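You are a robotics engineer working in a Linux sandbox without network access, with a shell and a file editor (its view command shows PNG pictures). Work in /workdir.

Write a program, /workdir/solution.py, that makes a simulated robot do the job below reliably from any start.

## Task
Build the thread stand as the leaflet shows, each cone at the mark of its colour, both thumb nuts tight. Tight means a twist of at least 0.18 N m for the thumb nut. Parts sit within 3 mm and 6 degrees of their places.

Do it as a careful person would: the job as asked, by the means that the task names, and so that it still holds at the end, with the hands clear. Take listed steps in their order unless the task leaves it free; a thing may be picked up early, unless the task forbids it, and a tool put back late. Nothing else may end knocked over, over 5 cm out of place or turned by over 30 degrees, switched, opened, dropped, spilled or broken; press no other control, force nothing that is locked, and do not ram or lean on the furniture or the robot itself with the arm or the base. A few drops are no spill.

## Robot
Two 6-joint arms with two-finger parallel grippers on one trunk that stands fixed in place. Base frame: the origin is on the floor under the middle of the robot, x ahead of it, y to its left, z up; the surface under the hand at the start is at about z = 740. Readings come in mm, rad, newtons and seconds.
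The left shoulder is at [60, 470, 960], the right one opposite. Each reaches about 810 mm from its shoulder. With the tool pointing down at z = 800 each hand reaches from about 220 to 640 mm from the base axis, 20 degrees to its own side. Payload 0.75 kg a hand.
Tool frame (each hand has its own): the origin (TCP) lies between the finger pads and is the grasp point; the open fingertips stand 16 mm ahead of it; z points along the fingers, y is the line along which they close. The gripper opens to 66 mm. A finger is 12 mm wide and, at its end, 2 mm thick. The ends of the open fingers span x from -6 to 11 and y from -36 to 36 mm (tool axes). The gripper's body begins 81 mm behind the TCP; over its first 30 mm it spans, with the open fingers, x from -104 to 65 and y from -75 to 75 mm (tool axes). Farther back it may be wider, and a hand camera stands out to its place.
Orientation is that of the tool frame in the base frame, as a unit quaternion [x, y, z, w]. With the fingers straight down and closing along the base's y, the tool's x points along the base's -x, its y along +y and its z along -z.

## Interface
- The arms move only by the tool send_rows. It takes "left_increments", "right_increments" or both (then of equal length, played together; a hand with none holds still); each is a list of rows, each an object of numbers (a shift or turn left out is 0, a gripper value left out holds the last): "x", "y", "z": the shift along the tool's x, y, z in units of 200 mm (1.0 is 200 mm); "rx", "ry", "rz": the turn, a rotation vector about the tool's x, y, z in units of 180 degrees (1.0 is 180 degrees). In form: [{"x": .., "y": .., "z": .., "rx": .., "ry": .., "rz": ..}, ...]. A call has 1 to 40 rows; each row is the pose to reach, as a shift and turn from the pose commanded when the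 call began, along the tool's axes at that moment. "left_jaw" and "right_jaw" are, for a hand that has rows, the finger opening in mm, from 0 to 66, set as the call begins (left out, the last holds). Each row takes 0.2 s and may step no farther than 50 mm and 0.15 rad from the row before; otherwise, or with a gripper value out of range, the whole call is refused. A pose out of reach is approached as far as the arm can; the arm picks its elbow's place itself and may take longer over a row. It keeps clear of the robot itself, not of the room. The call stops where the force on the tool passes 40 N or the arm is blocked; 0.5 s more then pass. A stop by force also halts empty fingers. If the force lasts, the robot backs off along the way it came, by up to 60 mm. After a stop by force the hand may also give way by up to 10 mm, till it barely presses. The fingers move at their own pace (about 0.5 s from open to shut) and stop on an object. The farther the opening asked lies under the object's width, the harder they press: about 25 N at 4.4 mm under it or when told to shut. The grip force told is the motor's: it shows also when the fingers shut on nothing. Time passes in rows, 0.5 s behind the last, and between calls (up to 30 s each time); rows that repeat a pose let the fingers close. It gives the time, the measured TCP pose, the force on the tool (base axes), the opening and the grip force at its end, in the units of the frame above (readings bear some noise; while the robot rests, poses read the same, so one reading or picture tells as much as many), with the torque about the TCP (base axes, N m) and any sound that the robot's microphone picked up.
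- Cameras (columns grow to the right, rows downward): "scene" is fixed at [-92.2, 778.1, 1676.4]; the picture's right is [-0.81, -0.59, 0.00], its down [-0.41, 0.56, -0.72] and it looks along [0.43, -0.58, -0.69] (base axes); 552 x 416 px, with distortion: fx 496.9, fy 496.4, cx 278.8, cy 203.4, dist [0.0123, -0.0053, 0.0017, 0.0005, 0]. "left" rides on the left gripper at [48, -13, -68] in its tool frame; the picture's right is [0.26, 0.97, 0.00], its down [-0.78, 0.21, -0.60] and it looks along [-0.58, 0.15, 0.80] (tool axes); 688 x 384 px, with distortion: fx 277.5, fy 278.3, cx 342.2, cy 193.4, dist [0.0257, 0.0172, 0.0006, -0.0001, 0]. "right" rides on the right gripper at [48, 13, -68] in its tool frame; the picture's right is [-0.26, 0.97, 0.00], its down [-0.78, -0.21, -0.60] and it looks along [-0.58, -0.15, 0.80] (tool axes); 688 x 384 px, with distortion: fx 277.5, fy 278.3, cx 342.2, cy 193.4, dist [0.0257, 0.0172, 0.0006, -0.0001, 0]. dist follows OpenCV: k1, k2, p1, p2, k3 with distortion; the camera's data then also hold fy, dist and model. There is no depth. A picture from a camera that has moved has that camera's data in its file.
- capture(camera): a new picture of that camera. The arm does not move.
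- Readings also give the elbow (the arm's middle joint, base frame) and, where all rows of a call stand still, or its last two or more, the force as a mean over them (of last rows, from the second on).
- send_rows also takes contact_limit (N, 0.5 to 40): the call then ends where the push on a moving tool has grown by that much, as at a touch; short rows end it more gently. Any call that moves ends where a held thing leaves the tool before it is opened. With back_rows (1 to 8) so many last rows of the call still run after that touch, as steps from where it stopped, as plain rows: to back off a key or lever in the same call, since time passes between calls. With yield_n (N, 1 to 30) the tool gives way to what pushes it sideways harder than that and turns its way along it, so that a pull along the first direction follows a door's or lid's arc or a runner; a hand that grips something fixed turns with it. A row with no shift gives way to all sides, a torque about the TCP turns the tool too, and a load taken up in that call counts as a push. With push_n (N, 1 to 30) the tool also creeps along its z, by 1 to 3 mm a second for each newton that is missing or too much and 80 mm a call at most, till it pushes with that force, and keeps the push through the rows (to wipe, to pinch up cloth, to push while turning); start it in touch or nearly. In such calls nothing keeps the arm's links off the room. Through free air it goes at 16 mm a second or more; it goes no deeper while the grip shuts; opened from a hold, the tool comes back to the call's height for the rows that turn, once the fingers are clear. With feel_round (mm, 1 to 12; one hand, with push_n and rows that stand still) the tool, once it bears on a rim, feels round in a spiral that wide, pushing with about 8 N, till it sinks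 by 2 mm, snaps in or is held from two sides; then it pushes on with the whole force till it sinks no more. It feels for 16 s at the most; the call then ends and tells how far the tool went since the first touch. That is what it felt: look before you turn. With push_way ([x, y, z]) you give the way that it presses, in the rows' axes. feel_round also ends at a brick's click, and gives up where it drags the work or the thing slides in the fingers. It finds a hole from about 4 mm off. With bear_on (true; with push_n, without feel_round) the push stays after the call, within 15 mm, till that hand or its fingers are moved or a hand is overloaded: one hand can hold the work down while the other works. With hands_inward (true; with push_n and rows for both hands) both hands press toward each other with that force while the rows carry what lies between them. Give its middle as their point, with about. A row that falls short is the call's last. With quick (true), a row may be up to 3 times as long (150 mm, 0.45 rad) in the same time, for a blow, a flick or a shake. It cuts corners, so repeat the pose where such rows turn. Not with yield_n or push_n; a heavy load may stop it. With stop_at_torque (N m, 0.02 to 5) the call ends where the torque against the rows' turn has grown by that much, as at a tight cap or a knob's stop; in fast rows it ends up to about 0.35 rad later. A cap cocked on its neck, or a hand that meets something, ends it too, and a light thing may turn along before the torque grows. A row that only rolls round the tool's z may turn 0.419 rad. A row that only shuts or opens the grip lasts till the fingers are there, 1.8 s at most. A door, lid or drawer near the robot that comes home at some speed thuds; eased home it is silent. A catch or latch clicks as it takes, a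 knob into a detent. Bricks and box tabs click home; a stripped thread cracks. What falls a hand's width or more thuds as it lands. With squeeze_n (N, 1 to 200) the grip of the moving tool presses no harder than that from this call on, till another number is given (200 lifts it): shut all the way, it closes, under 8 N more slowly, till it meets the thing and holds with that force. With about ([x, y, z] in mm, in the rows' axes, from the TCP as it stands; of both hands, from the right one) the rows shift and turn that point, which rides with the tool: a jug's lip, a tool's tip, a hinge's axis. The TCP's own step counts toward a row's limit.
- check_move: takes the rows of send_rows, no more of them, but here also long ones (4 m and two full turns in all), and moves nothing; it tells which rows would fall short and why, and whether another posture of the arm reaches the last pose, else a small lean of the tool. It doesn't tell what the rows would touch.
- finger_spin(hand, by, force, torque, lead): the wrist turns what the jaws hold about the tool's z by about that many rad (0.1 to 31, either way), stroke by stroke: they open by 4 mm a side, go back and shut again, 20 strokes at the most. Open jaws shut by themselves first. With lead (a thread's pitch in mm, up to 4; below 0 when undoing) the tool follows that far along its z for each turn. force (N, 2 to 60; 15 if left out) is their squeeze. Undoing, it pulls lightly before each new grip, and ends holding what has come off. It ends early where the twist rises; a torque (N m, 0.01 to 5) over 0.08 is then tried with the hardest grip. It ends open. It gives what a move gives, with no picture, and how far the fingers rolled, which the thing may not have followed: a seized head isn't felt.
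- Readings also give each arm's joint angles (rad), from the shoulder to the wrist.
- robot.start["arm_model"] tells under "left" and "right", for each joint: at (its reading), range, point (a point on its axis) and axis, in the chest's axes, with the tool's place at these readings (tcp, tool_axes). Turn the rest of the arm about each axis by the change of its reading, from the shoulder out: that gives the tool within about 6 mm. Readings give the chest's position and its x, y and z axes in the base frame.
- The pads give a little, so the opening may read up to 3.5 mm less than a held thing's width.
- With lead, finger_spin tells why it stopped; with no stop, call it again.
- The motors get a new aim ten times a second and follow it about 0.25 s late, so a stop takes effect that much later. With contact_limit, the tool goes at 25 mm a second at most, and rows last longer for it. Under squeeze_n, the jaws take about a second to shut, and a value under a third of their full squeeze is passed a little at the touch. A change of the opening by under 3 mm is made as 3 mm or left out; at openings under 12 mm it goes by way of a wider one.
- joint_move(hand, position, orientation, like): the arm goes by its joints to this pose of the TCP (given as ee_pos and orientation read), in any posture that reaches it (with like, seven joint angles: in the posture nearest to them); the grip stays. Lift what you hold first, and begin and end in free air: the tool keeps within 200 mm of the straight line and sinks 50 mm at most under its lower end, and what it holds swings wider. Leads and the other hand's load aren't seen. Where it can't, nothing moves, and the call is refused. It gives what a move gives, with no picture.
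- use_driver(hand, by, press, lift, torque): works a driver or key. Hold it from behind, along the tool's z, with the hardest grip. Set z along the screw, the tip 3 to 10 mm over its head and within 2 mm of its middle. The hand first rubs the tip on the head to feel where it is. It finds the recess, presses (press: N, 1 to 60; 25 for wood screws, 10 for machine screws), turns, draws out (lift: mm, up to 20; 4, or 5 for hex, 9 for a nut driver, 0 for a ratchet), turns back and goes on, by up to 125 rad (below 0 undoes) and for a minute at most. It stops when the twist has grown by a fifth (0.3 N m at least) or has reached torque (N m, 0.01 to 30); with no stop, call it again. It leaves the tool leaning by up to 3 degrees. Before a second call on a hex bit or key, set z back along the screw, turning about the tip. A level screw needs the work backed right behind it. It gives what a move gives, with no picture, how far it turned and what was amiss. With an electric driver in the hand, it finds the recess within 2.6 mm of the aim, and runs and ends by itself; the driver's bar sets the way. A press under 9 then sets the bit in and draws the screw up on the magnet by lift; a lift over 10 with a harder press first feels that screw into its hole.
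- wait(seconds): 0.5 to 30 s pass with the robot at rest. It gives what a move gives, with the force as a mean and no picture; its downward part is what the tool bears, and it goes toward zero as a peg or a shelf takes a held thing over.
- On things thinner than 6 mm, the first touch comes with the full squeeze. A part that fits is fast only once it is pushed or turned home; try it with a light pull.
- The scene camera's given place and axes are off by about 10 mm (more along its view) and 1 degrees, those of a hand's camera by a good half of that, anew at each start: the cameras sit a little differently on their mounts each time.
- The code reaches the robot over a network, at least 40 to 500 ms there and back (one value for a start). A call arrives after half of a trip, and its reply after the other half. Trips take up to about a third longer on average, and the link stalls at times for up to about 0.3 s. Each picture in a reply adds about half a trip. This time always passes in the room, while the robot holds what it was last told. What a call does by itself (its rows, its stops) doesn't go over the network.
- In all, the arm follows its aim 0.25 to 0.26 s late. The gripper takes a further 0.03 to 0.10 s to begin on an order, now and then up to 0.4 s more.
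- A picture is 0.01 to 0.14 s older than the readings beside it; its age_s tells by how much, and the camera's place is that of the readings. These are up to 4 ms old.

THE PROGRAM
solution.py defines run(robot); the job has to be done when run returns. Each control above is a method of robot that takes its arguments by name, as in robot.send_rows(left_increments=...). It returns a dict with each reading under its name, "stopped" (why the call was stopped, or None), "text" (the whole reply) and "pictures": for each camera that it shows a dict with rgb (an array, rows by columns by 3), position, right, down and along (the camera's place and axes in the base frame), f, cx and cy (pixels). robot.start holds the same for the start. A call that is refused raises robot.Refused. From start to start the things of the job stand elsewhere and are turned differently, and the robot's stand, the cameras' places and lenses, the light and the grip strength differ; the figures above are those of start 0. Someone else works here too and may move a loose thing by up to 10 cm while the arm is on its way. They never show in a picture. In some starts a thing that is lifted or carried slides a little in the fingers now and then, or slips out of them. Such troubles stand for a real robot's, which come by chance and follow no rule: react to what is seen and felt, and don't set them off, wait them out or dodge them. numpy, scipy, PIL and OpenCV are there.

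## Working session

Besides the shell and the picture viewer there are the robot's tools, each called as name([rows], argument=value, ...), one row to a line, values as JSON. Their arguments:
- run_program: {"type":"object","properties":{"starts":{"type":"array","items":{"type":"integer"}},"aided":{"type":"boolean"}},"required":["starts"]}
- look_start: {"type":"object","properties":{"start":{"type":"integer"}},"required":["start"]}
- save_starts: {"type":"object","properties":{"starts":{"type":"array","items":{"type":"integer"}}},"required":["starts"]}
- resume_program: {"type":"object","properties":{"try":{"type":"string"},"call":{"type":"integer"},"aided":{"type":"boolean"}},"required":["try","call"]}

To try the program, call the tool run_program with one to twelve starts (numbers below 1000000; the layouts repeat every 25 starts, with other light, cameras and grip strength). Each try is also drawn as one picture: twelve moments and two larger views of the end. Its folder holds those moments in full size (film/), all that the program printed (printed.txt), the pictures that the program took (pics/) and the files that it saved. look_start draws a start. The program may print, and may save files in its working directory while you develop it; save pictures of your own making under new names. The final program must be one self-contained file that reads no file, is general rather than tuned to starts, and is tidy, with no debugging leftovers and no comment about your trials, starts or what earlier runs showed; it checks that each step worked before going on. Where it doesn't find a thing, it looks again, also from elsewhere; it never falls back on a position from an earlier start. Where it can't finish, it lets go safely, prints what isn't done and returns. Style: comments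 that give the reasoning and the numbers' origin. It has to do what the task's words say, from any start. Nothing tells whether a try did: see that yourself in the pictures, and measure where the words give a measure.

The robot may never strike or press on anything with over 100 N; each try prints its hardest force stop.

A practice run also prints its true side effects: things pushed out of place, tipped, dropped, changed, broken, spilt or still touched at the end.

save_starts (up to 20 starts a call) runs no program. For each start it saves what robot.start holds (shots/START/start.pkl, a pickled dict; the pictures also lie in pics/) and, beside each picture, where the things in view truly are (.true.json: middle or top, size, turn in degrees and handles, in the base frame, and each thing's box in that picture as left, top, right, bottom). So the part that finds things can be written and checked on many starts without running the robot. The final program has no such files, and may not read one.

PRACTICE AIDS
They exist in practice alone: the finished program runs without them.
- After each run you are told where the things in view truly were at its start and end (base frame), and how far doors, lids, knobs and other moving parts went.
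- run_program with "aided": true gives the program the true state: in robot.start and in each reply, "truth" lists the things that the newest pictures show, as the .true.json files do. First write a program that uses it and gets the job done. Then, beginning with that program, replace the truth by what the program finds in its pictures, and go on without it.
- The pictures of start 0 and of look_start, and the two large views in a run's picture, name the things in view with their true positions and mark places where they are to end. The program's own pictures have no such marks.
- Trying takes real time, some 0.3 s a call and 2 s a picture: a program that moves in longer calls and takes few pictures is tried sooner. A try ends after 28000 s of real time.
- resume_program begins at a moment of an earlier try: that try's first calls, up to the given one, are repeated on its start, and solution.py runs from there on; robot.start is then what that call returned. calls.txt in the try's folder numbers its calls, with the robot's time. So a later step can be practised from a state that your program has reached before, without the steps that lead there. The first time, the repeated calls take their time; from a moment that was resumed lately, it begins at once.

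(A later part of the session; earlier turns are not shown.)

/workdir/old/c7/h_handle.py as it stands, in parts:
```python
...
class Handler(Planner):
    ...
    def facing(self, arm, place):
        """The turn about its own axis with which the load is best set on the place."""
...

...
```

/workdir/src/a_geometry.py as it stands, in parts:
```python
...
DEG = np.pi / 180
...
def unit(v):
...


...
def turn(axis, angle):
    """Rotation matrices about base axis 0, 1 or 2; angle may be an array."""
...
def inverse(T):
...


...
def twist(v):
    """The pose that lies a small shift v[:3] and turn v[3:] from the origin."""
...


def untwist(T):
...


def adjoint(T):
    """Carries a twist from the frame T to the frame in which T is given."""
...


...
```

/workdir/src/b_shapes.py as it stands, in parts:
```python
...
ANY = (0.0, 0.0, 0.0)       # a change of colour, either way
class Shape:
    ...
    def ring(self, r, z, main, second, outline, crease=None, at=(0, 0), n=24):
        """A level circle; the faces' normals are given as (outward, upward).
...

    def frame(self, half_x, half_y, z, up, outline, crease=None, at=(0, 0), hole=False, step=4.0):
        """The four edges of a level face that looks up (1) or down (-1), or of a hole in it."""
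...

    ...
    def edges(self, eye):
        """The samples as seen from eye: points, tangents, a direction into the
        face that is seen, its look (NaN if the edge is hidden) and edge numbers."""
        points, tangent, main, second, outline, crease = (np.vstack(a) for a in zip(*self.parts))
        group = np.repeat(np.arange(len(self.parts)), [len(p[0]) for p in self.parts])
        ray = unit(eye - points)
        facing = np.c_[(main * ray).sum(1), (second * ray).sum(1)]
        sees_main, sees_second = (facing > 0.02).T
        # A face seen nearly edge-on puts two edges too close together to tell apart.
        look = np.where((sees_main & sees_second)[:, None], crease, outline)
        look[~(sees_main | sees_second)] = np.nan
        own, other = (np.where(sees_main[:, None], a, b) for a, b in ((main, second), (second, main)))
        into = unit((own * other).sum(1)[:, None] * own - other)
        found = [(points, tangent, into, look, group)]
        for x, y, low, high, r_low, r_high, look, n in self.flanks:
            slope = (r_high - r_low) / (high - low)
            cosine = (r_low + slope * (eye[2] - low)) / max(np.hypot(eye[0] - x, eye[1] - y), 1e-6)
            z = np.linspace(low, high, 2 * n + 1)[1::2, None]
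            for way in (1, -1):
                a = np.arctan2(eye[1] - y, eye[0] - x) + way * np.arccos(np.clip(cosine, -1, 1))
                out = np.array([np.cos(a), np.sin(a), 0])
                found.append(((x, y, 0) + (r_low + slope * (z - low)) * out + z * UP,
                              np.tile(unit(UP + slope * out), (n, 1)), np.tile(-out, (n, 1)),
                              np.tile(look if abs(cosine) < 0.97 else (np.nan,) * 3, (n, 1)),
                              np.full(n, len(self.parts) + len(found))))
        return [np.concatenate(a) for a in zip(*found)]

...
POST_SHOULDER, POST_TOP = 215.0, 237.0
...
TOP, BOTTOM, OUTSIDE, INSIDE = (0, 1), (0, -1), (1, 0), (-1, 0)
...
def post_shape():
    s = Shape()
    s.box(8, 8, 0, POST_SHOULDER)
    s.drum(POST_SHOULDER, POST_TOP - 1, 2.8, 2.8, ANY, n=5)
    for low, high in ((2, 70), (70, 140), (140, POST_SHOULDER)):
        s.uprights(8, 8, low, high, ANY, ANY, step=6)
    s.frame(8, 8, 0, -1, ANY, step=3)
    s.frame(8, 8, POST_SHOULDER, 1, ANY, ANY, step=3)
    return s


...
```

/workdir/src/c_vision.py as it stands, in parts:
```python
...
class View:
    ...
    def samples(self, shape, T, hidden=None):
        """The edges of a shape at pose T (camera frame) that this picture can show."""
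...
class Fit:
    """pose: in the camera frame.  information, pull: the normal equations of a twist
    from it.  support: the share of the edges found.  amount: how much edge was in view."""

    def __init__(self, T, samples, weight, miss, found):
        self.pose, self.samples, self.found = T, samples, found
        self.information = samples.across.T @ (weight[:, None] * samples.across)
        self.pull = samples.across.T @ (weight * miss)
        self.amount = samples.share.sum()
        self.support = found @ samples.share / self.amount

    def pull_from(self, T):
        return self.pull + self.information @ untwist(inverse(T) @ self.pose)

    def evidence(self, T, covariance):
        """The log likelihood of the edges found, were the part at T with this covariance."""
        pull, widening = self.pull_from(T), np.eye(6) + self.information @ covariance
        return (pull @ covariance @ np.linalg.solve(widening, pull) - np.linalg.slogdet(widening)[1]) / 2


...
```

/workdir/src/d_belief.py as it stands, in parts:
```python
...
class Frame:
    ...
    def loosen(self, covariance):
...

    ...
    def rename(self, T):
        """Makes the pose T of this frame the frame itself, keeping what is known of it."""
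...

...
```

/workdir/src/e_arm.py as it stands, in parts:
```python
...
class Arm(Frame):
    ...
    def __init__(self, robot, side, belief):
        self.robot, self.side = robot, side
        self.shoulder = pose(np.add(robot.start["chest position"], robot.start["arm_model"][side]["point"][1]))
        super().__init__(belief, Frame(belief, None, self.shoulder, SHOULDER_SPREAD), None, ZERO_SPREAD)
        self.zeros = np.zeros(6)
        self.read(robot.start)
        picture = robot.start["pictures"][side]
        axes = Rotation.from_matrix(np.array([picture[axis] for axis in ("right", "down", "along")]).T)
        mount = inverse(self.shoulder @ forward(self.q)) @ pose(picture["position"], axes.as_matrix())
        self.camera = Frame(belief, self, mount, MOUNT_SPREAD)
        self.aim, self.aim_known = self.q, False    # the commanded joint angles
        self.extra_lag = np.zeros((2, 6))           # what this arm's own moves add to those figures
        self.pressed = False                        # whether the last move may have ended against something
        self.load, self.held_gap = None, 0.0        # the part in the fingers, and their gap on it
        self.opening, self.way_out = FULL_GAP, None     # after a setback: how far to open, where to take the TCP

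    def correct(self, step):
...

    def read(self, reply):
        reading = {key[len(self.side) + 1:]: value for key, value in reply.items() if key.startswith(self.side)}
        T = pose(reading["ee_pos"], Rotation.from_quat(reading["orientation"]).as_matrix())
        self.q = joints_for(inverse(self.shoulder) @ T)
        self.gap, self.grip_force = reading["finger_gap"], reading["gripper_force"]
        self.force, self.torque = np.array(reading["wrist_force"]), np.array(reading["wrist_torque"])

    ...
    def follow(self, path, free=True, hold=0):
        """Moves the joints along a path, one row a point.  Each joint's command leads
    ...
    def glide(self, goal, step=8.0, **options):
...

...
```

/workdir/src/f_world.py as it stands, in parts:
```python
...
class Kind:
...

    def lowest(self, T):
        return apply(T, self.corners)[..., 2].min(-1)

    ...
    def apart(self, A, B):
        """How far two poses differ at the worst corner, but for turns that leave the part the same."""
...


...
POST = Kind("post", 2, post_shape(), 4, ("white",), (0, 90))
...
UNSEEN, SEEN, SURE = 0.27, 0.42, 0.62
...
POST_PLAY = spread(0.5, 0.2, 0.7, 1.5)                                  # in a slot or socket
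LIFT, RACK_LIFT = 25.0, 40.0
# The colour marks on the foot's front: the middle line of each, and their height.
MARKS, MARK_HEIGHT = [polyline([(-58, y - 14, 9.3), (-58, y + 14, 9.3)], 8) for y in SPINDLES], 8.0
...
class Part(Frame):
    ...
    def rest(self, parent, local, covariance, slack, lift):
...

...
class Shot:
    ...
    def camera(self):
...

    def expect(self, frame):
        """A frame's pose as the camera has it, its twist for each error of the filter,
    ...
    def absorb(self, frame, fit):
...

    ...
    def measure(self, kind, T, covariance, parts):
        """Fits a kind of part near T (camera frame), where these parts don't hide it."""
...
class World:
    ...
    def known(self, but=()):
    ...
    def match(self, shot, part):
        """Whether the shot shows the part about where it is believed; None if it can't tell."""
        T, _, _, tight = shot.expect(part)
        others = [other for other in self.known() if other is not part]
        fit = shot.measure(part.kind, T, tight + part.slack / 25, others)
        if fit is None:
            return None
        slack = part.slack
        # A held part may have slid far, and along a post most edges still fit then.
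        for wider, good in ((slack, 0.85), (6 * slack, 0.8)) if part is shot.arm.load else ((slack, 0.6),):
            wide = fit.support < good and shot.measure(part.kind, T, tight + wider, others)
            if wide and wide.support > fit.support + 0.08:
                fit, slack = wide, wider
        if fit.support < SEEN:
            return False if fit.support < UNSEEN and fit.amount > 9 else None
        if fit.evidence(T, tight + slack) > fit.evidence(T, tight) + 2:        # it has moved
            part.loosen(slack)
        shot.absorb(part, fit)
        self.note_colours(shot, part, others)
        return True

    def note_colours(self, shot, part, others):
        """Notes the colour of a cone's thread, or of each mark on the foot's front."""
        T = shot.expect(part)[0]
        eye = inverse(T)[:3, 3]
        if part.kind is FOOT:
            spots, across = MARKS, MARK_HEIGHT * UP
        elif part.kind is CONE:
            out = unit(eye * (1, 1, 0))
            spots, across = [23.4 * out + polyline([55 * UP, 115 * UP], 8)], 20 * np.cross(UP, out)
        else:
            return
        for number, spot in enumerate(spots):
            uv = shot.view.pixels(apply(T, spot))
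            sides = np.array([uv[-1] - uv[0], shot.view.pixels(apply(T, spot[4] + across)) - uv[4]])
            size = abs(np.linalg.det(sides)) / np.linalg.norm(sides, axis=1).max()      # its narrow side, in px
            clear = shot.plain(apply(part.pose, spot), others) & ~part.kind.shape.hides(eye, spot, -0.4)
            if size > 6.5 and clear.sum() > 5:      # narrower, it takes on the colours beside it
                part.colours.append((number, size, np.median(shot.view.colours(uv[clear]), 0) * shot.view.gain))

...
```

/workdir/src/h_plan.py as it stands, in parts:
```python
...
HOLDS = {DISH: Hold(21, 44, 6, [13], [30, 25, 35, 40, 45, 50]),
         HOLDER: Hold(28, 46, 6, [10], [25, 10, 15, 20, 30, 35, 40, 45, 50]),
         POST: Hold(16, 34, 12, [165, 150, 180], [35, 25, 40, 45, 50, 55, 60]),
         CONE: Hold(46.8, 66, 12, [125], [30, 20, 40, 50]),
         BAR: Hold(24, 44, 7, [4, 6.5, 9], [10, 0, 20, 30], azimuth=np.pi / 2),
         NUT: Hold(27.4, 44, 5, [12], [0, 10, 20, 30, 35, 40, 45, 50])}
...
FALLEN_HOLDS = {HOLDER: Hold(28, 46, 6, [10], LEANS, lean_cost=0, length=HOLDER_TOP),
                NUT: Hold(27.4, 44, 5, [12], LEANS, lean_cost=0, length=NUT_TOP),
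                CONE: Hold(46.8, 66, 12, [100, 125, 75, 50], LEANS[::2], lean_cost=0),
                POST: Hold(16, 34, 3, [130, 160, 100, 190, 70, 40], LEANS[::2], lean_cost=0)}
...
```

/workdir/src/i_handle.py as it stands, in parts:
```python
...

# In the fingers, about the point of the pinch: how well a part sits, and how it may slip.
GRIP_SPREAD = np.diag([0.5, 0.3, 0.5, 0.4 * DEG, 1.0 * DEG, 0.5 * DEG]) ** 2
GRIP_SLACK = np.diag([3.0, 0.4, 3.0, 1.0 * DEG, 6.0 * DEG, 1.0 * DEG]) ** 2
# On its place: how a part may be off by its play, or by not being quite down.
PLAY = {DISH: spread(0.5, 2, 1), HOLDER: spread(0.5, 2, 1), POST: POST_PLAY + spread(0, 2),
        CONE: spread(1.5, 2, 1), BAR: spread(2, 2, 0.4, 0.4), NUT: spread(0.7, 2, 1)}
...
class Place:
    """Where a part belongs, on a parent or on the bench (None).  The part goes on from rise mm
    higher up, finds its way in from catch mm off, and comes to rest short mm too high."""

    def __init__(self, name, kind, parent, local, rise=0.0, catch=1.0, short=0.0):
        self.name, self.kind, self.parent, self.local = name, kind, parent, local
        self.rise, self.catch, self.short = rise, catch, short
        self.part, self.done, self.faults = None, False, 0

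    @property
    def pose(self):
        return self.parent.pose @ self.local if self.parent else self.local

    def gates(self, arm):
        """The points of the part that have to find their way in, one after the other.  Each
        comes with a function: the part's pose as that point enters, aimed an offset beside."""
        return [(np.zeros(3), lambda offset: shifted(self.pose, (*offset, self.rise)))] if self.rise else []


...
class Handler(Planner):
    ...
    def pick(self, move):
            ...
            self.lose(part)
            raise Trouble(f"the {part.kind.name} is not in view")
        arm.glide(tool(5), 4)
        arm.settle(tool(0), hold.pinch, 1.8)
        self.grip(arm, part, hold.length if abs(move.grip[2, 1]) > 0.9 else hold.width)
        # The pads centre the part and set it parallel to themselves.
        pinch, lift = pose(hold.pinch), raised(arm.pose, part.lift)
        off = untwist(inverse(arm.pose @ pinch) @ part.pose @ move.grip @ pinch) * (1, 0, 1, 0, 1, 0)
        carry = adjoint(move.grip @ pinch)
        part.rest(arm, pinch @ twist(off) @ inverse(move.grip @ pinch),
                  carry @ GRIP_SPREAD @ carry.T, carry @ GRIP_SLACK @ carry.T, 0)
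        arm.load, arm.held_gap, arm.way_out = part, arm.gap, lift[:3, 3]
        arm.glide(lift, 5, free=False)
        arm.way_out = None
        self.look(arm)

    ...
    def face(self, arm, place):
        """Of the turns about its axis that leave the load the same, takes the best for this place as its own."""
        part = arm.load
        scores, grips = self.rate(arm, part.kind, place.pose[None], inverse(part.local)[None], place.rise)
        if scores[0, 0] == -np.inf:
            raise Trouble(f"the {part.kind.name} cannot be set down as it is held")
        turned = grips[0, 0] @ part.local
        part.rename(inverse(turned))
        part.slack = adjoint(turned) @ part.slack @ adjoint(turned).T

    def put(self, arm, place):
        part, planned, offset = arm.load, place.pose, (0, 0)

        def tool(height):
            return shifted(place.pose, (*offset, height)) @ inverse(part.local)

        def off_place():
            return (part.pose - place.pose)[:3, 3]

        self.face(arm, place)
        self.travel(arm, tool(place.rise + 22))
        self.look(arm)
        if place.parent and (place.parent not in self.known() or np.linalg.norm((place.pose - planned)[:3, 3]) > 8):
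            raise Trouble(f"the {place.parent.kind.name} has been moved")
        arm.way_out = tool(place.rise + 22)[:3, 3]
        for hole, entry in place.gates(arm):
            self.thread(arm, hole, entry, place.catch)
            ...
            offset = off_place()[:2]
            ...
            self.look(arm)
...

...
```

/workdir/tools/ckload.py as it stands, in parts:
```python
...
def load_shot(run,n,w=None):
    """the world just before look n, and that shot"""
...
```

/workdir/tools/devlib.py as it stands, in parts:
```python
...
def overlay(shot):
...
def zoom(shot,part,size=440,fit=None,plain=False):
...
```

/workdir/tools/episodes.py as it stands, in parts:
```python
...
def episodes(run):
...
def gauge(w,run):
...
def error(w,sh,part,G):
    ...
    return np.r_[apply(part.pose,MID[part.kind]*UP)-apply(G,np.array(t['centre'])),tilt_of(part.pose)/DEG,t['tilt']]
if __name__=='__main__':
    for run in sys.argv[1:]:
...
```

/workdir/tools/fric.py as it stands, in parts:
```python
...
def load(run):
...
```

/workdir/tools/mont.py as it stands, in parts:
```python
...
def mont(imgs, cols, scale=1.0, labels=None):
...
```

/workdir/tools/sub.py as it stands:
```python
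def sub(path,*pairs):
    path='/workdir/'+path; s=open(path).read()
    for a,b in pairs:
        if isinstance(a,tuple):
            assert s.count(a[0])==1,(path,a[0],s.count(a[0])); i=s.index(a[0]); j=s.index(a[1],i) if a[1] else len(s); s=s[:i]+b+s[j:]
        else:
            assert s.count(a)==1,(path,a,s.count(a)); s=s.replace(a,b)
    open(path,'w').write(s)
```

```bash
cd /workdir; cat > /tmp/e.py <<'E'
exec(open('tools/sub.py').read())
sub('src/c_vision.py',
('''from it.  support: the share of the edges found.  amount: how much edge was in view."""''',
 '''from it.  support: the share of the edges found.  amount: how much edge was in view.
    merit: by how much the edges found outweigh those missed."""'''),
('''        self.support = found @ samples.share / self.amount
''','''        self.support = found @ samples.share / self.amount
        self.merit = (self.support - 0.5) * self.amount
'''))
sub('src/e_arm.py',
('''        self.load, self.held_gap = None, 0.0        # the part in the fingers, and their gap on it
''','''        self.load, self.held_gap = None, 0.0        # the part in the fingers, and their gap on it
        self.pinch = np.zeros(3)                    # where between the pads it is held
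'''),
('''    def read(self, reply):''','''    def about_pinch(self, covariance, local):
        """Carries a covariance from the point of the pinch to a load with this pose in the fingers."""
        carry = adjoint(inverse(local) @ pose(self.pinch))
        return carry @ covariance @ carry.T

    def read(self, reply):'''))
sub('src/f_world.py',
('''LIFT, RACK_LIFT = 25.0, 40.0
''','''# In the fingers, about the point of the pinch: how well a part sits, and how it may slip.
GRIP_SPREAD = np.diag([0.5, 0.3, 0.5, 0.4 * DEG, 1.0 * DEG, 0.5 * DEG]) ** 2
GRIP_SLACK = np.diag([3.0, 0.4, 3.0, 1.0 * DEG, 6.0 * DEG, 1.0 * DEG]) ** 2
LIFT, RACK_LIFT = 25.0, 40.0
'''),
(('''        T, _, _, tight = shot.expect(part)
        others = [other for other in self.known() if other is not part]''','''    def note_colours'''),
'''        others = [other for other in self.known() if other is not part]
        T, _, _, tight = shot.expect(part)
        fit = shot.measure(part.kind, T, tight + part.slack / 25, others)
        if part is shot.arm.load and not (fit and fit.support > 0.9):
            fit = self.catch_up(shot, fit, others)
            T, _, _, tight = shot.expect(part)
        elif fit and fit.support < SURE:
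            wide = shot.measure(part.kind, T, tight + part.slack, others)
            fit = wide if wide and wide.support > fit.support + 0.08 else fit
        if fit is None or fit.support < SEEN:
            return False if fit and fit.support < UNSEEN and fit.amount > 9 else None
        if fit.evidence(T, tight + part.slack) > fit.evidence(T, tight) + 2:       # it has moved
            part.loosen(part.slack)
        shot.absorb(part, fit)
        self.note_colours(shot, part, others)
        return True

    def catch_up(self, shot, fit, others):
        """A load may have slid or swung in the fingers by more than one fit can follow.  It is tried from
        several such poses and taken to one that explains clearly more edges, if any.  Gives the best fit."""
        arm, part, tight = shot.arm, shot.arm.load, shot.expect(shot.arm.load)[3]
        start, down, least = part.local, unit(-arm.pose[2, :3] * (1, 0, 1)), max(fit.merit if fit else 0, 0) + MARGIN
        for slide, swing in itertools.product(SLIDES, SWINGS):
            local = pose(arm.pinch, turn(1, swing * DEG)) @ pose(slide * down - arm.pinch) @ start
            slack = arm.about_pinch(GRIP_SLACK, local)
            trial = shot.measure(part.kind, inverse(arm.camera.local) @ local, tight + slack, others)
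            if trial and trial.support > SURE:
                way = untwist(inverse(arm.camera.local @ trial.pose) @ start)
                merit = trial.merit - COST * np.sqrt(way @ np.linalg.solve(slack, way))
                if merit > least:
                    fit, least, part.local, part.slack = trial, merit, local, slack
        if part.local is not start:
            part.loosen(part.slack)
        return fit

'''),
('''# The colour marks on the foot's front''','''SLIDES, SWINGS, MARGIN, COST = range(-12, 25, 6), (-12, 0, 12), 0.6, 0.15
# The colour marks on the foot's front'''))
sub('src/i_handle.py',
(('# In the fingers, about the point of the pinch','# On its place'),''),
(('''        carry = adjoint(move.grip @ pinch)
''','''        arm.glide(lift, 5'''),'''        local, arm.pinch = pinch @ twist(off) @ inverse(move.grip @ pinch), hold.pinch
        part.rest(arm, local, arm.about_pinch(GRIP_SPREAD, local), arm.about_pinch(GRIP_SLACK, local), 0)
        arm.load, arm.held_gap, arm.way_out = part, arm.gap, lift[:3, 3]
'''),
(('''        turned = grips[0, 0] @ part.local''','''    def put('''),'''        part.rename(inverse(grips[0, 0] @ part.local))
        part.slack = arm.about_pinch(GRIP_SLACK, part.local)

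'''))
E
python3 /tmp/e.py; cat > tools/offhold.py <<'E'
"""replays the looks of each grip with the present tracker"""
exec(open('/workdir/tools/episodes.py').read().split("if __name__")[0])
exec(os.environ.get('SET',''))
def replay(run,ep,keep=None):
    w,sh=load_shot(run,ep[0]); arm=sh.arm; part=arm.load; G=gauge(w,run); rows=[]
    arm.pinch=(FALLEN_HOLDS if part.fallen else HOLDS)[part.kind].pinch
    for n in ep:
        w1,s1=load_shot(run,n)
        if s1.arm.load is None: continue
        arm.q,arm.gap=s1.arm.q,s1.arm.gap; s1.arm=arm
        before=part.pose; t=time.process_time(); r=w.match(s1,part); t=time.process_time()-t
        e=error(w,s1,part,G); f=s1.fits.get(part)
        rows.append((n,e,f.support if f else 0,f.amount if f else 0,t,part.kind.apart(before,part.pose)))
        if keep is not None: keep.append(s1)
    return part.kind.name,rows
if __name__=='__main__':
    allrows=[]
    for run in sys.argv[2:]:
        for ep in episodes(run):
            try: name,rows=replay(run,ep)
            except AttributeError as e: continue
            allrows.append((run,name,rows))
    pickle.dump(allrows,open(sys.argv[1],'wb'))
E
cat > tools/showhold.py <<'E'
import pickle,sys,numpy as np
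A=sum((pickle.load(open(f,'rb')) for f in sys.argv[1:]),[]); T=[]; bad=0; by={}
for run,name,rows in A:
    rows=[r for r in rows if r[1] is not None]
    if not rows: continue
    T+=[r[4] for r in rows]; E=np.array([r[1] for r in rows]); b=(np.abs(E[:,2])>2.6)|(np.abs(E[:,3]-E[:,4])>2.6)|(np.linalg.norm(E[:,:2]-E[0,:2],axis=1)>4)
    by.setdefault(name,[]).append((len(b),b.sum(),np.median([r[2] for r in rows]))); 
    if b.any():
        s=''
        for r,x in zip(rows,b):
            if x and len(s)<190: s+=f' #{r[0]}[{",".join(str(int(round(v))) for v in r[1])}]{100*r[2]:.0f}/{r[3]:.0f}'
        print(run[:3],run.split('start')[-1],name,f'{b.sum()}/{len(b)}',s)
print('time',np.mean(T).round(2),{k:(int(np.array(v)[:,0].sum()),int(np.array(v)[:,1].sum()),np.median(np.array(v)[:,2]).round(2)) for k,v in by.items()})
E
export OMP_NUM_THREADS=1; time (python3 tools/offhold.py /tmp/h1.pkl 020_start{0,3,4,5,7,8} & python3 tools/offhold.py /tmp/h2.pkl 020_start{9,10,11,12,13}; wait); python3 tools/showhold.py /tmp/h1.pkl /tmp/h2.pkl
```

```text
020 0 dish 1/4  #132[-2,-1,-1,0,0]67/18
020 0 post 3/6  #308[3,-2,0,0,1]78/12 #319[2,-2,0,0,0]79/12 #321[2,-2,0,1,1]78/12
020 4 bar 1/5  #471[1,0,4,2,2]84/30
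020 5 holder 1/6  #205[0,1,3,1,1]85/26
020 5 post 1/18  #416[-1,-1,0,0,3]72/14
020 10 post 3/7  #328[1,-3,8,5,6]65/12 #341[0,-4,-1,6,9]86/10 #346[0,-3,-1,0,3]74/10
020 10 cone 10/13  #458[1,1,-3,3,2]0/0 #460[3,1,-2,6,2]0/0 #462[-1,3,-2,6,8]0/0 #464[-1,3,-2,6,2]0/0 #467[-1,3,-2,6,1]0/0 #473[2,3,-6,8,3]0/0 #475[3,3,-7,8,3]0/0 #477[0,3,-8,8,2]0/0 #479[-3,1,-6,7,0]0/0 #482[-4,1,-7,8,0]0/0
020 10 cone 10/13  #507[2,0,-6,2,4]0/0 #509[5,0,-8,7,4]0/0 #511[4,1,-8,7,3]0/0 #513[5,0,-7,5,6]0/0 #516[5,0,-7,5,7]0/0 #522[8,-1,-7,14,2]0/0 #524[11,0,-9,17,2]0/0 #526[10,-2,-8,17,1]0/0 #528[-1,10,-7,17,2]0/0
020 10 cone 11/13  #602[-1,1,3,1,1]74/19 #608[3,3,-3,2,3]0/0 #610[6,3,-3,7,2]0/0 #612[6,2,-5,7,1]0/0 #614[6,0,-3,8,1]0/0 #619[6,0,-3,8,1]0/0 #625[8,1,-4,10,2]0/0 #627[10,1,-6,12,2]0/0 #629[9,-1,-5,12,3]0/0 #631[3,9,-3,10,3]0/0
020 13 cone 1/26  #484[3,3,1,2,0]81/19
time 0.63 {'dish': (191, 1, np.float64(0.78)), 'holder': (193, 1, np.float64(0.88)), 'cone': (282, 32, np.float64(0.76)), 'thumb nut': (118, 0, np.float64(0.8)), 'post': (119, 7, np.float64(0.81)), 'bar': (63, 1, np.float64(0.86))}
real	5m45.749s
user	10m30.569s
sys	0m2.502s
```

```bash
cd /workdir; cat > tools/viewhold.py <<'E'
exec(open('/workdir/tools/offhold.py').read().split("if __name__=='__main__':\n    allrows")[0])
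ims=[];lab=[]
for a in sys.argv[1:]:
    run,n=a.split(':'); ns=[int(x) for x in n.split(',')]; run=run.replace('.','_start')
    ep=[e for e in episodes(run) if ns[0] in e][0]; keep=[]; name,rows=replay(run,[k for k in ep if k<=ns[-1]],keep)
    for s,r in zip(keep,rows):
        if s.n in ns: ims.append(overlay(s)); lab.append(f'{run} {s.n} {r[1].round() if r[1] is not None else ""}')
cv2.imwrite('v/a.png',mont(ims,3,0.9,lab))
E
OMP_NUM_THREADS=1 python3 tools/viewhold.py 020.10:326,328,335,341 020.10:449,458,477 020.10:602,608
```

```text
(no output)
```

View /workdir/v/a.png

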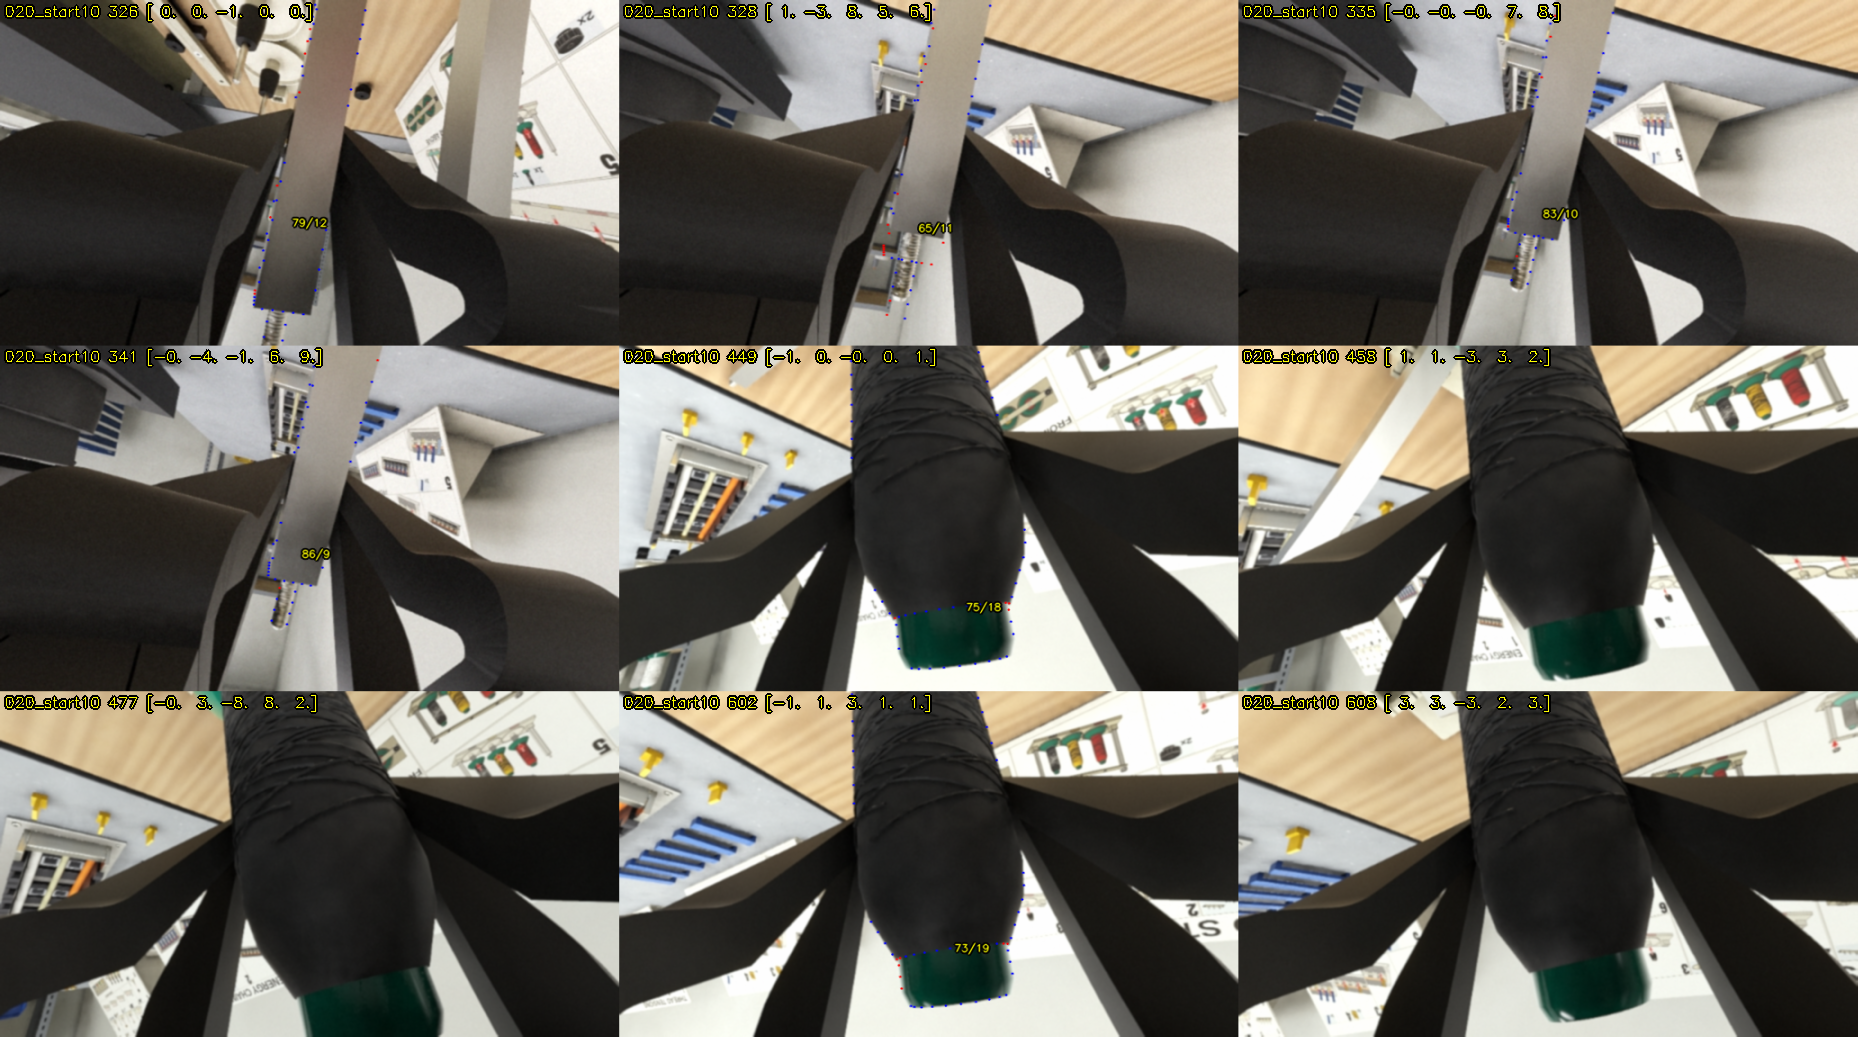

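```bash
cd /workdir; cat > /tmp/e.py <<'E'
exec(open('tools/sub.py').read())
sub('src/f_world.py',
('[3.0, 0.4, 3.0, 1.0 * DEG, 6.0 * DEG, 1.0 * DEG]','[3.0, 0.5, 3.0, 2.5 * DEG, 6.0 * DEG, 2.5 * DEG]'),
('def catch_up(self, shot, fit, others):','def catch_up(self, shot, fit, others, rounds=2):'),
('''        if part.local is not start:
            part.loosen(part.slack)
        return fit
''','''        if part.local is start:
            return fit
        part.loosen(part.slack)
        return self.catch_up(shot, fit, others, rounds - 1) if rounds > 1 else fit
'''),
('(-12, 0, 12), 0.6, 0.15','(-12, 0, 12), 0.6, 0.1'))
sub('src/b_shapes.py',('''    s.frame(8, 8, 0, -1, ANY, step=3)
''','''    s.ring(2.4, POST_TOP - 0.3, TOP, (1, 0.7), ANY, n=8)
    s.frame(8, 8, 0, -1, ANY, step=3)
'''))
E
python3 /tmp/e.py; export OMP_NUM_THREADS=1; time (python3 tools/offhold.py /tmp/h1.pkl 020_start{0,3,4,5,7,8} & python3 tools/offhold.py /tmp/h2.pkl 020_start{9,10,11,12,13}; wait); python3 tools/showhold.py /tmp/h1.pkl /tmp/h2.pkl
```

```text
020 0 dish 1/4  #132[-2,-1,-1,0,0]67/18
020 0 post 3/6  #308[3,-2,0,0,1]78/12 #319[2,-2,0,0,0]79/12 #321[2,-2,0,1,1]78/12
020 4 post 2/4  #303[1,-1,7,2,1]74/11 #305[1,0,7,2,1]80/11
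020 4 post 1/4  #329[0,0,3,1,0]77/11
020 4 bar 1/5  #471[1,0,4,2,2]84/32
020 5 holder 1/6  #205[0,1,3,1,1]85/26
020 5 post 9/10  #314[-7,-1,0,9,0]67/13 #316[0,1,5,2,0]76/7 #318[0,2,6,2,0]81/7 #320[-7,-2,0,10,4]63/13 #325[-7,-1,1,10,5]50/9 #327[-5,-1,0,9,5]65/14 #335[-7,-2,0,5,1]70/12 #337[-6,-1,-1,5,0]63/12 #346[-4,-1,-1,3,0]69/14
020 5 post 2/18  #393[-1,0,0,3,0]78/14 #416[-3,-1,-1,0,3]80/9
020 7 post 1/4  #288[0,0,7,1,1]88/10
020 10 post 1/7  #328[1,-10,21,1,6]0/0
020 10 cone 1/13  #602[-1,1,3,1,1]74/19
020 11 holder 1/14  #222[1,1,-1,3,0]93/16
020 13 cone 2/26  #484[3,3,1,2,0]84/19 #486[2,4,1,2,0]79/18
time 0.73 {'dish': (191, 1, np.float64(0.77)), 'holder': (193, 2, np.float64(0.88)), 'cone': (282, 3, np.float64(0.77)), 'thumb nut': (118, 0, np.float64(0.8)), 'post': (119, 19, np.float64(0.81)), 'bar': (63, 1, np.float64(0.86))}
real	6m34.953s
user	12m9.546s
sys	0m2.871s
```

```bash
cd /workdir; OMP_NUM_THREADS=1 python3 tools/viewhold.py 020.4:303 020.5:312,314,316,320 020.7:288 020.5:393,416 020.0:308
```

```text
Traceback (most recent call last):
  File "/workdir/tools/viewhold.py", line 5, in <module>
    ep=[e for e in episodes(run) if ns[0] in e][0]; keep=[]; name,rows=replay(run,[k for k in ep if k<=ns[-1]],keep)
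       ~~~~~~~~~~~~~~~~~~~~~~~~~~~~~~~~~~~~~~~~^^^
IndexError: list index out of range
```

View /workdir/v/a.png

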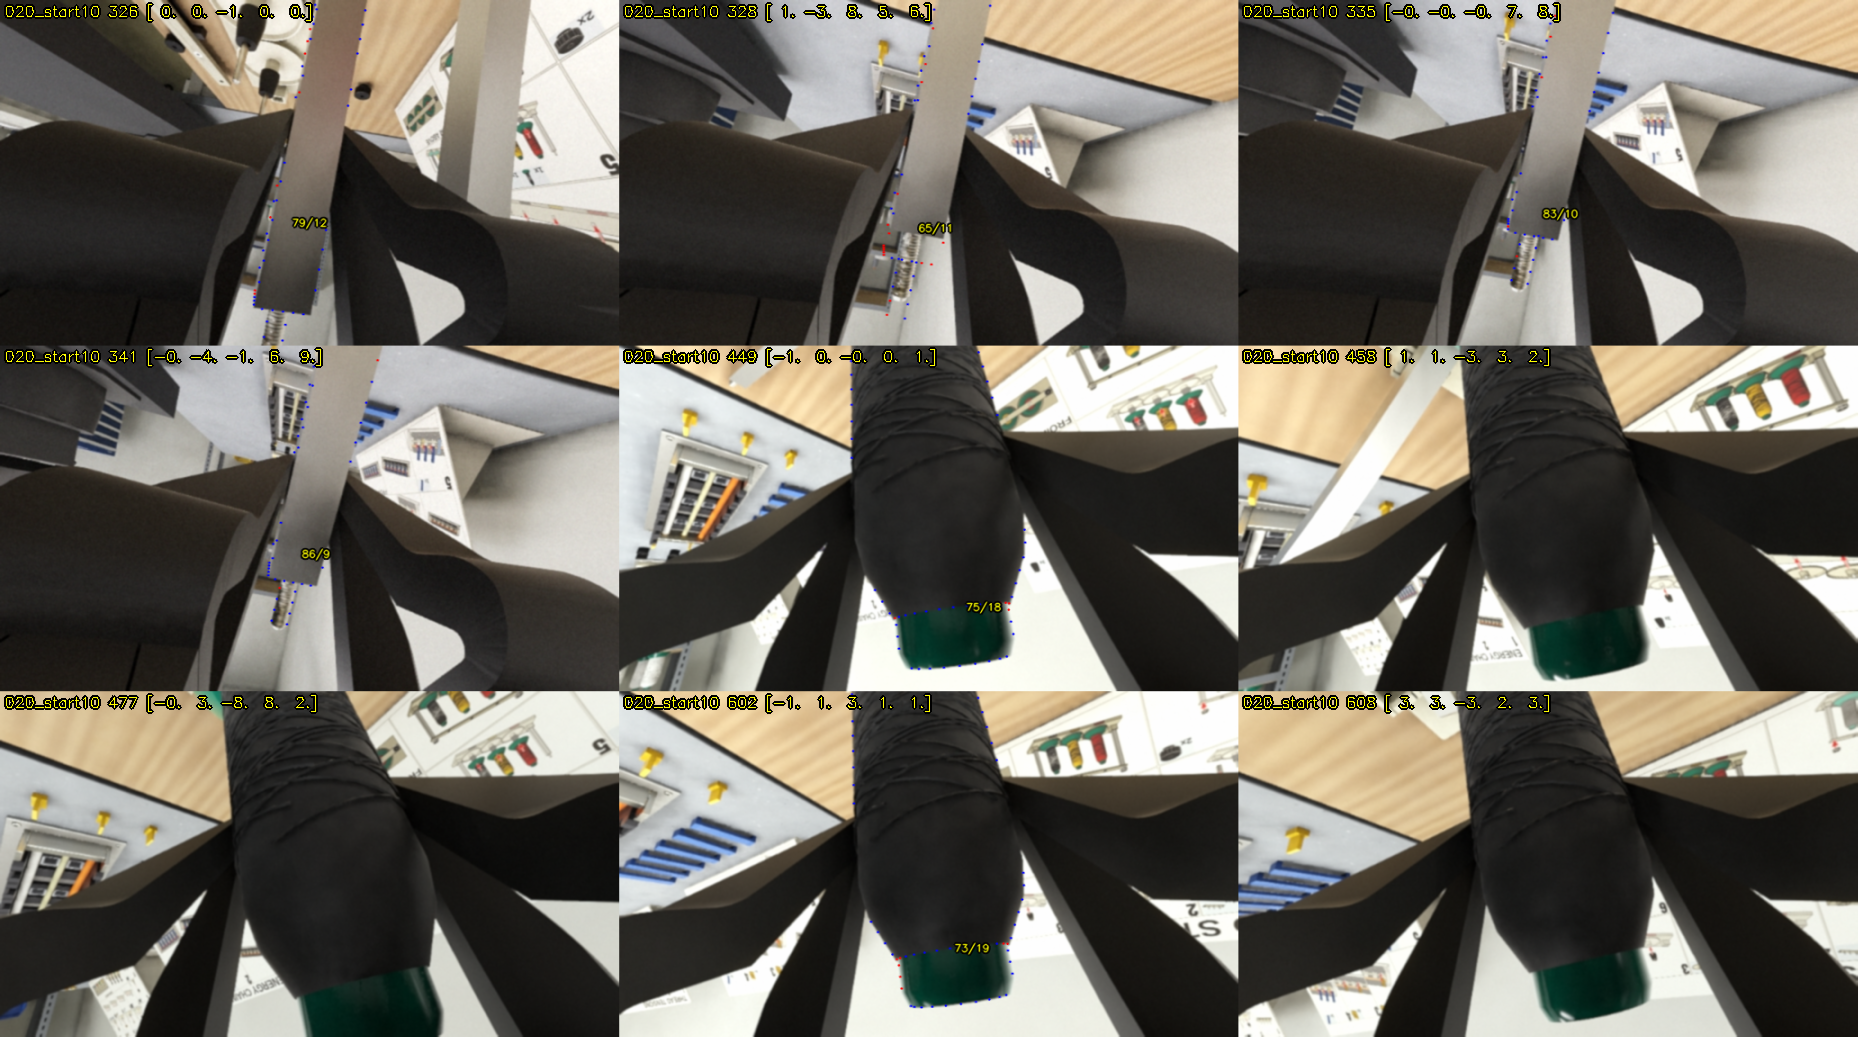

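```bash
cd /workdir; OMP_NUM_THREADS=1 python3 tools/viewhold.py 020.4:303 020.5:314,316,320,335 020.7:288 020.5:393,416 020.0:308 && echo ok
```

```text
ok
```

View /workdir/v/a.png

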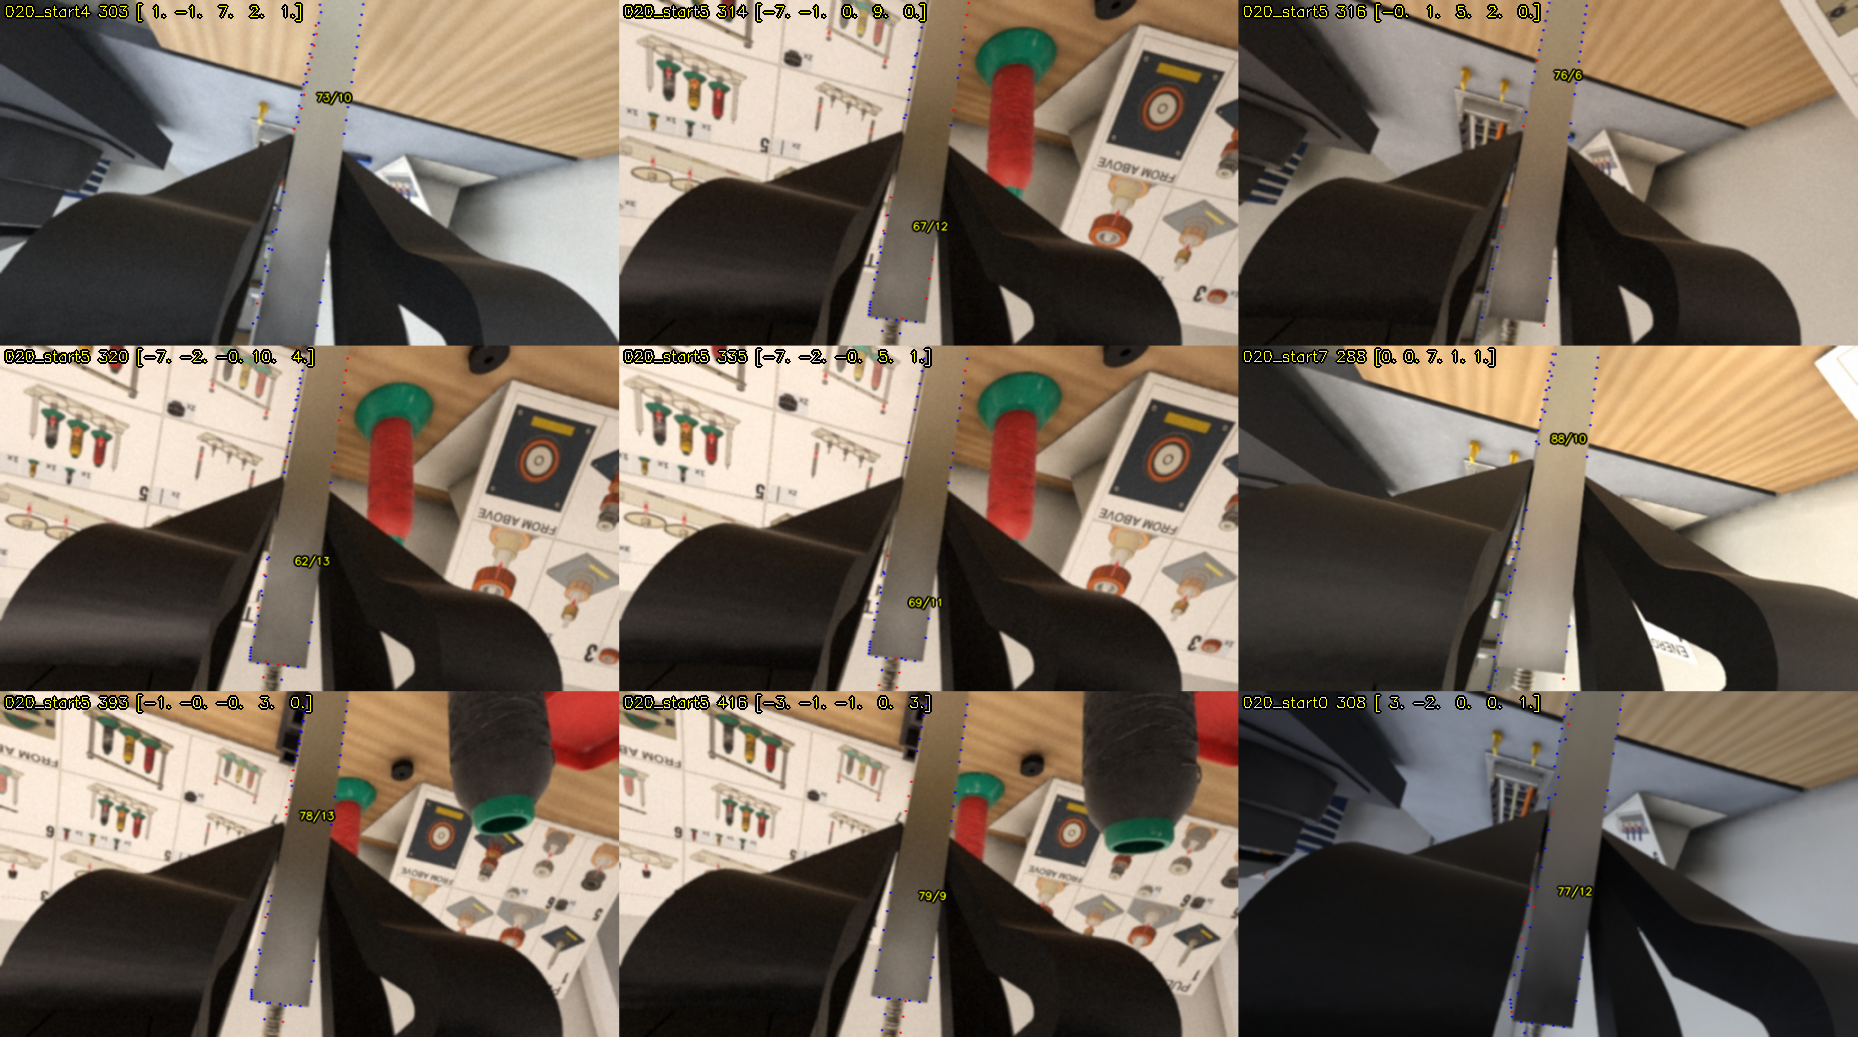

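```bash
cd /workdir; cat > /tmp/e.py <<'E'
exec(open('tools/sub.py').read())
sub('src/b_shapes.py',
('''        # A face seen nearly edge-on puts two edges too close together to tell apart.
        look = np.where((sees_main & sees_second)[:, None], crease, outline)
        look[~(sees_main | sees_second)] = np.nan
''','''        look = np.where((sees_main & sees_second)[:, None], crease, outline)
        # A face seen nearly edge-on puts a crease too close to the outline to tell them apart.
        look[~(sees_main | sees_second) | sees_main & sees_second & (facing.min(1) < 0.08)] = np.nan
'''))
sub('src/e_arm.py',(('    def about_pinch','    def read('),''))
sub('src/f_world.py',
(('# In the fingers, about the point of the pinch','LIFT, RACK_LIFT'),''),
('''SLIDES, SWINGS, MARGIN, COST = range(-12, 25, 6), (-12, 0, 12), 0.6, 0.1
''','''SLIDES, SWINGS, MARGIN, COST = range(-12, 25, 6), (-12, 0, 12), 0.6, 0.1
'''),
('''    def lowest(self, T):''','''    def slip(self, pinch):
        """The covariance of how such a part may slip in fingers that pinch it at this pose.  It
        slides and swings between the pads; only a round one can also tip across them."""
        across = 2.5 if self.round else 0.6
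        deviations = np.array([3.0, 0.5, 3.0, across * DEG, 6.0 * DEG, across * DEG])
        return adjoint(pinch) @ np.diag(deviations ** 2) @ adjoint(pinch).T

    def lowest(self, T):'''),
('''    @property
    def fallen(self):''','''    def held_at(self, local):
        """Takes the part to have this pose in the fingers of the arm that it rides on."""
        self.local, self.slack = local, self.kind.slip(inverse(local) @ pose(self.parent.pinch))

    @property
    def fallen(self):'''),
('''        if part is shot.arm.load and not (fit and fit.support > 0.9):
            fit = self.catch_up(shot, fit, others)''','''        if part.parent in self.arms and not (fit and fit.support > 0.9):
            fit = self.catch_up(shot, part, fit, others)'''),
(('    def catch_up','    def note_colours'),'''    def catch_up(self, shot, part, fit, others, rounds=2):
        """A load may have slid or swung in the fingers by more than one fit can follow.  It is tried from
        several such poses and taken to one that explains clearly more edges, if any.  Gives the best fit."""
        (T, _, _, tight), pinch, start = shot.expect(part), part.parent.pinch, part.local
        down, least, best = unit(-part.parent.pose[2, :3] * (1, 0, 1)), max(fit.merit if fit else 0, 0) + MARGIN, None
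        for slide, swing in itertools.product(SLIDES, SWINGS):
            local = pose(pinch, turn(1, swing * DEG)) @ pose(slide * down - pinch) @ start
            trial = shot.measure(part.kind, T @ inverse(start) @ local, tight + part.slack, others)
            if trial and trial.support > SURE:
                way = untwist(inverse(T) @ trial.pose)
                merit = trial.merit - COST * np.sqrt(way @ np.linalg.solve(part.slack, way))
                if merit > least:
                    fit, least, best = trial, merit, local
        if best is None:
            return fit
        part.held_at(best)
        part.loosen(part.slack)
        return self.catch_up(shot, part, fit, others, rounds - 1) if rounds > 1 else fit

'''))
sub('src/i_handle.py',
(('''        local, arm.pinch = pinch @ twist(off)''','''        arm.glide(lift, 5'''),'''        local = pinch @ twist(off) @ inverse(move.grip @ pinch)
        slip = part.kind.slip(inverse(local) @ pinch)
        part.rest(arm, local, slip / 30, slip, 0)
        arm.load, arm.held_gap, arm.pinch, arm.way_out = part, arm.gap, hold.pinch, lift[:3, 3]
'''),
('''        part.slack = arm.about_pinch(GRIP_SLACK, part.local)
''','''        part.held_at(part.local)
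'''))
sub('tools/offhold.py',
('''[part.kind].pinch
''','''[part.kind].pinch; part.held_at(part.local)
    if part.kind.name not in os.environ.get('KINDS',part.kind.name): raise AttributeError
'''))
E
python3 /tmp/e.py; export OMP_NUM_THREADS=1 KINDS="post bar"; time (python3 tools/offhold.py /tmp/h1.pkl 020_start{0,3,4,5,7,8} 018_start{0,1,2} & python3 tools/offhold.py /tmp/h2.pkl 020_start{9,10,11,12,13} 018_start{3,4,5}; wait); python3 tools/showhold.py /tmp/h1.pkl /tmp/h2.pkl
```

```text
020 0 post 3/6  #308[3,-2,0,0,1]80/12 #319[2,-2,0,0,0]78/12 #321[2,-2,0,1,1]78/12
020 4 bar 1/5  #471[1,0,4,2,2]84/30
020 5 post 7/10  #318[0,0,7,1,0]80/8 #320[1,0,18,4,4]64/8 #325[-8,1,1,13,5]66/11 #327[-8,1,1,13,5]62/11 #337[-1,0,0,3,0]69/11 #346[-2,0,0,4,0]71/11 #349[-2,0,0,3,0]63/11
020 5 post 4/18  #436[-3,0,-1,2,2]83/9 #443[-3,0,0,2,1]79/9 #446[-3,0,0,2,1]76/9 #449[-3,-1,-1,1,2]79/9
018 4 bar 1/1  #85[0,0,1,1,180]88/30
018 4 bar 1/1  #132[0,0,0,0,180]84/30
time 0.68 {'post': (120, 14, np.float64(0.82)), 'bar': (66, 3, np.float64(0.86))}
real	1m28.025s
user	2m18.385s
sys	0m1.224s
```

```bash
cd /workdir; cat > /tmp/d.py <<'E'
exec(open('/workdir/tools/offhold.py').read().split("if __name__=='__main__':\n    allrows")[0])
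run='020_start5'; ep=[e for e in episodes(run) if 314 in e][0]
w,sh=load_shot(run,ep[0]); arm=sh.arm; part=arm.load; arm.pinch=HOLDS[POST].pinch; part.held_at(part.local); ims=[]
for n in ep[:4]:
    w1,s=load_shot(run,n); arm.q,arm.gap=s.arm.q,s.arm.gap; s.arm=arm
    T,_,_,tight=s.expect(part); f=s.measure(POST,T,tight+part.slack/25,[]); print(n,f.support,f.amount,untwist(inverse(T)@f.pose))
    ims.append(zoom(s,part,size=640,fit=f)); 
    ims.append(zoom(s,part,size=640,fit=f,plain=True))
cv2.imwrite('v/a.png',mont(ims[:6],3,1))
E
OMP_NUM_THREADS=1 python3 /tmp/d.py
```

```text
314 0.5956194857434126 10.854819783547168 [-1.41  0.36 -0.48  0.    0.01 -0.  ]
316 0.7531019988615647 10.840006567730605 [-0.28  0.65 -0.57  0.    0.   -0.  ]
318 0.6190754807962067 10.957763508699452 [-0.69  0.15 -0.55  0.    0.01  0.  ]
320 0.5897948168704948 10.840006567730605 [-1.13  0.28 -0.57  0.    0.01 -0.  ]
```

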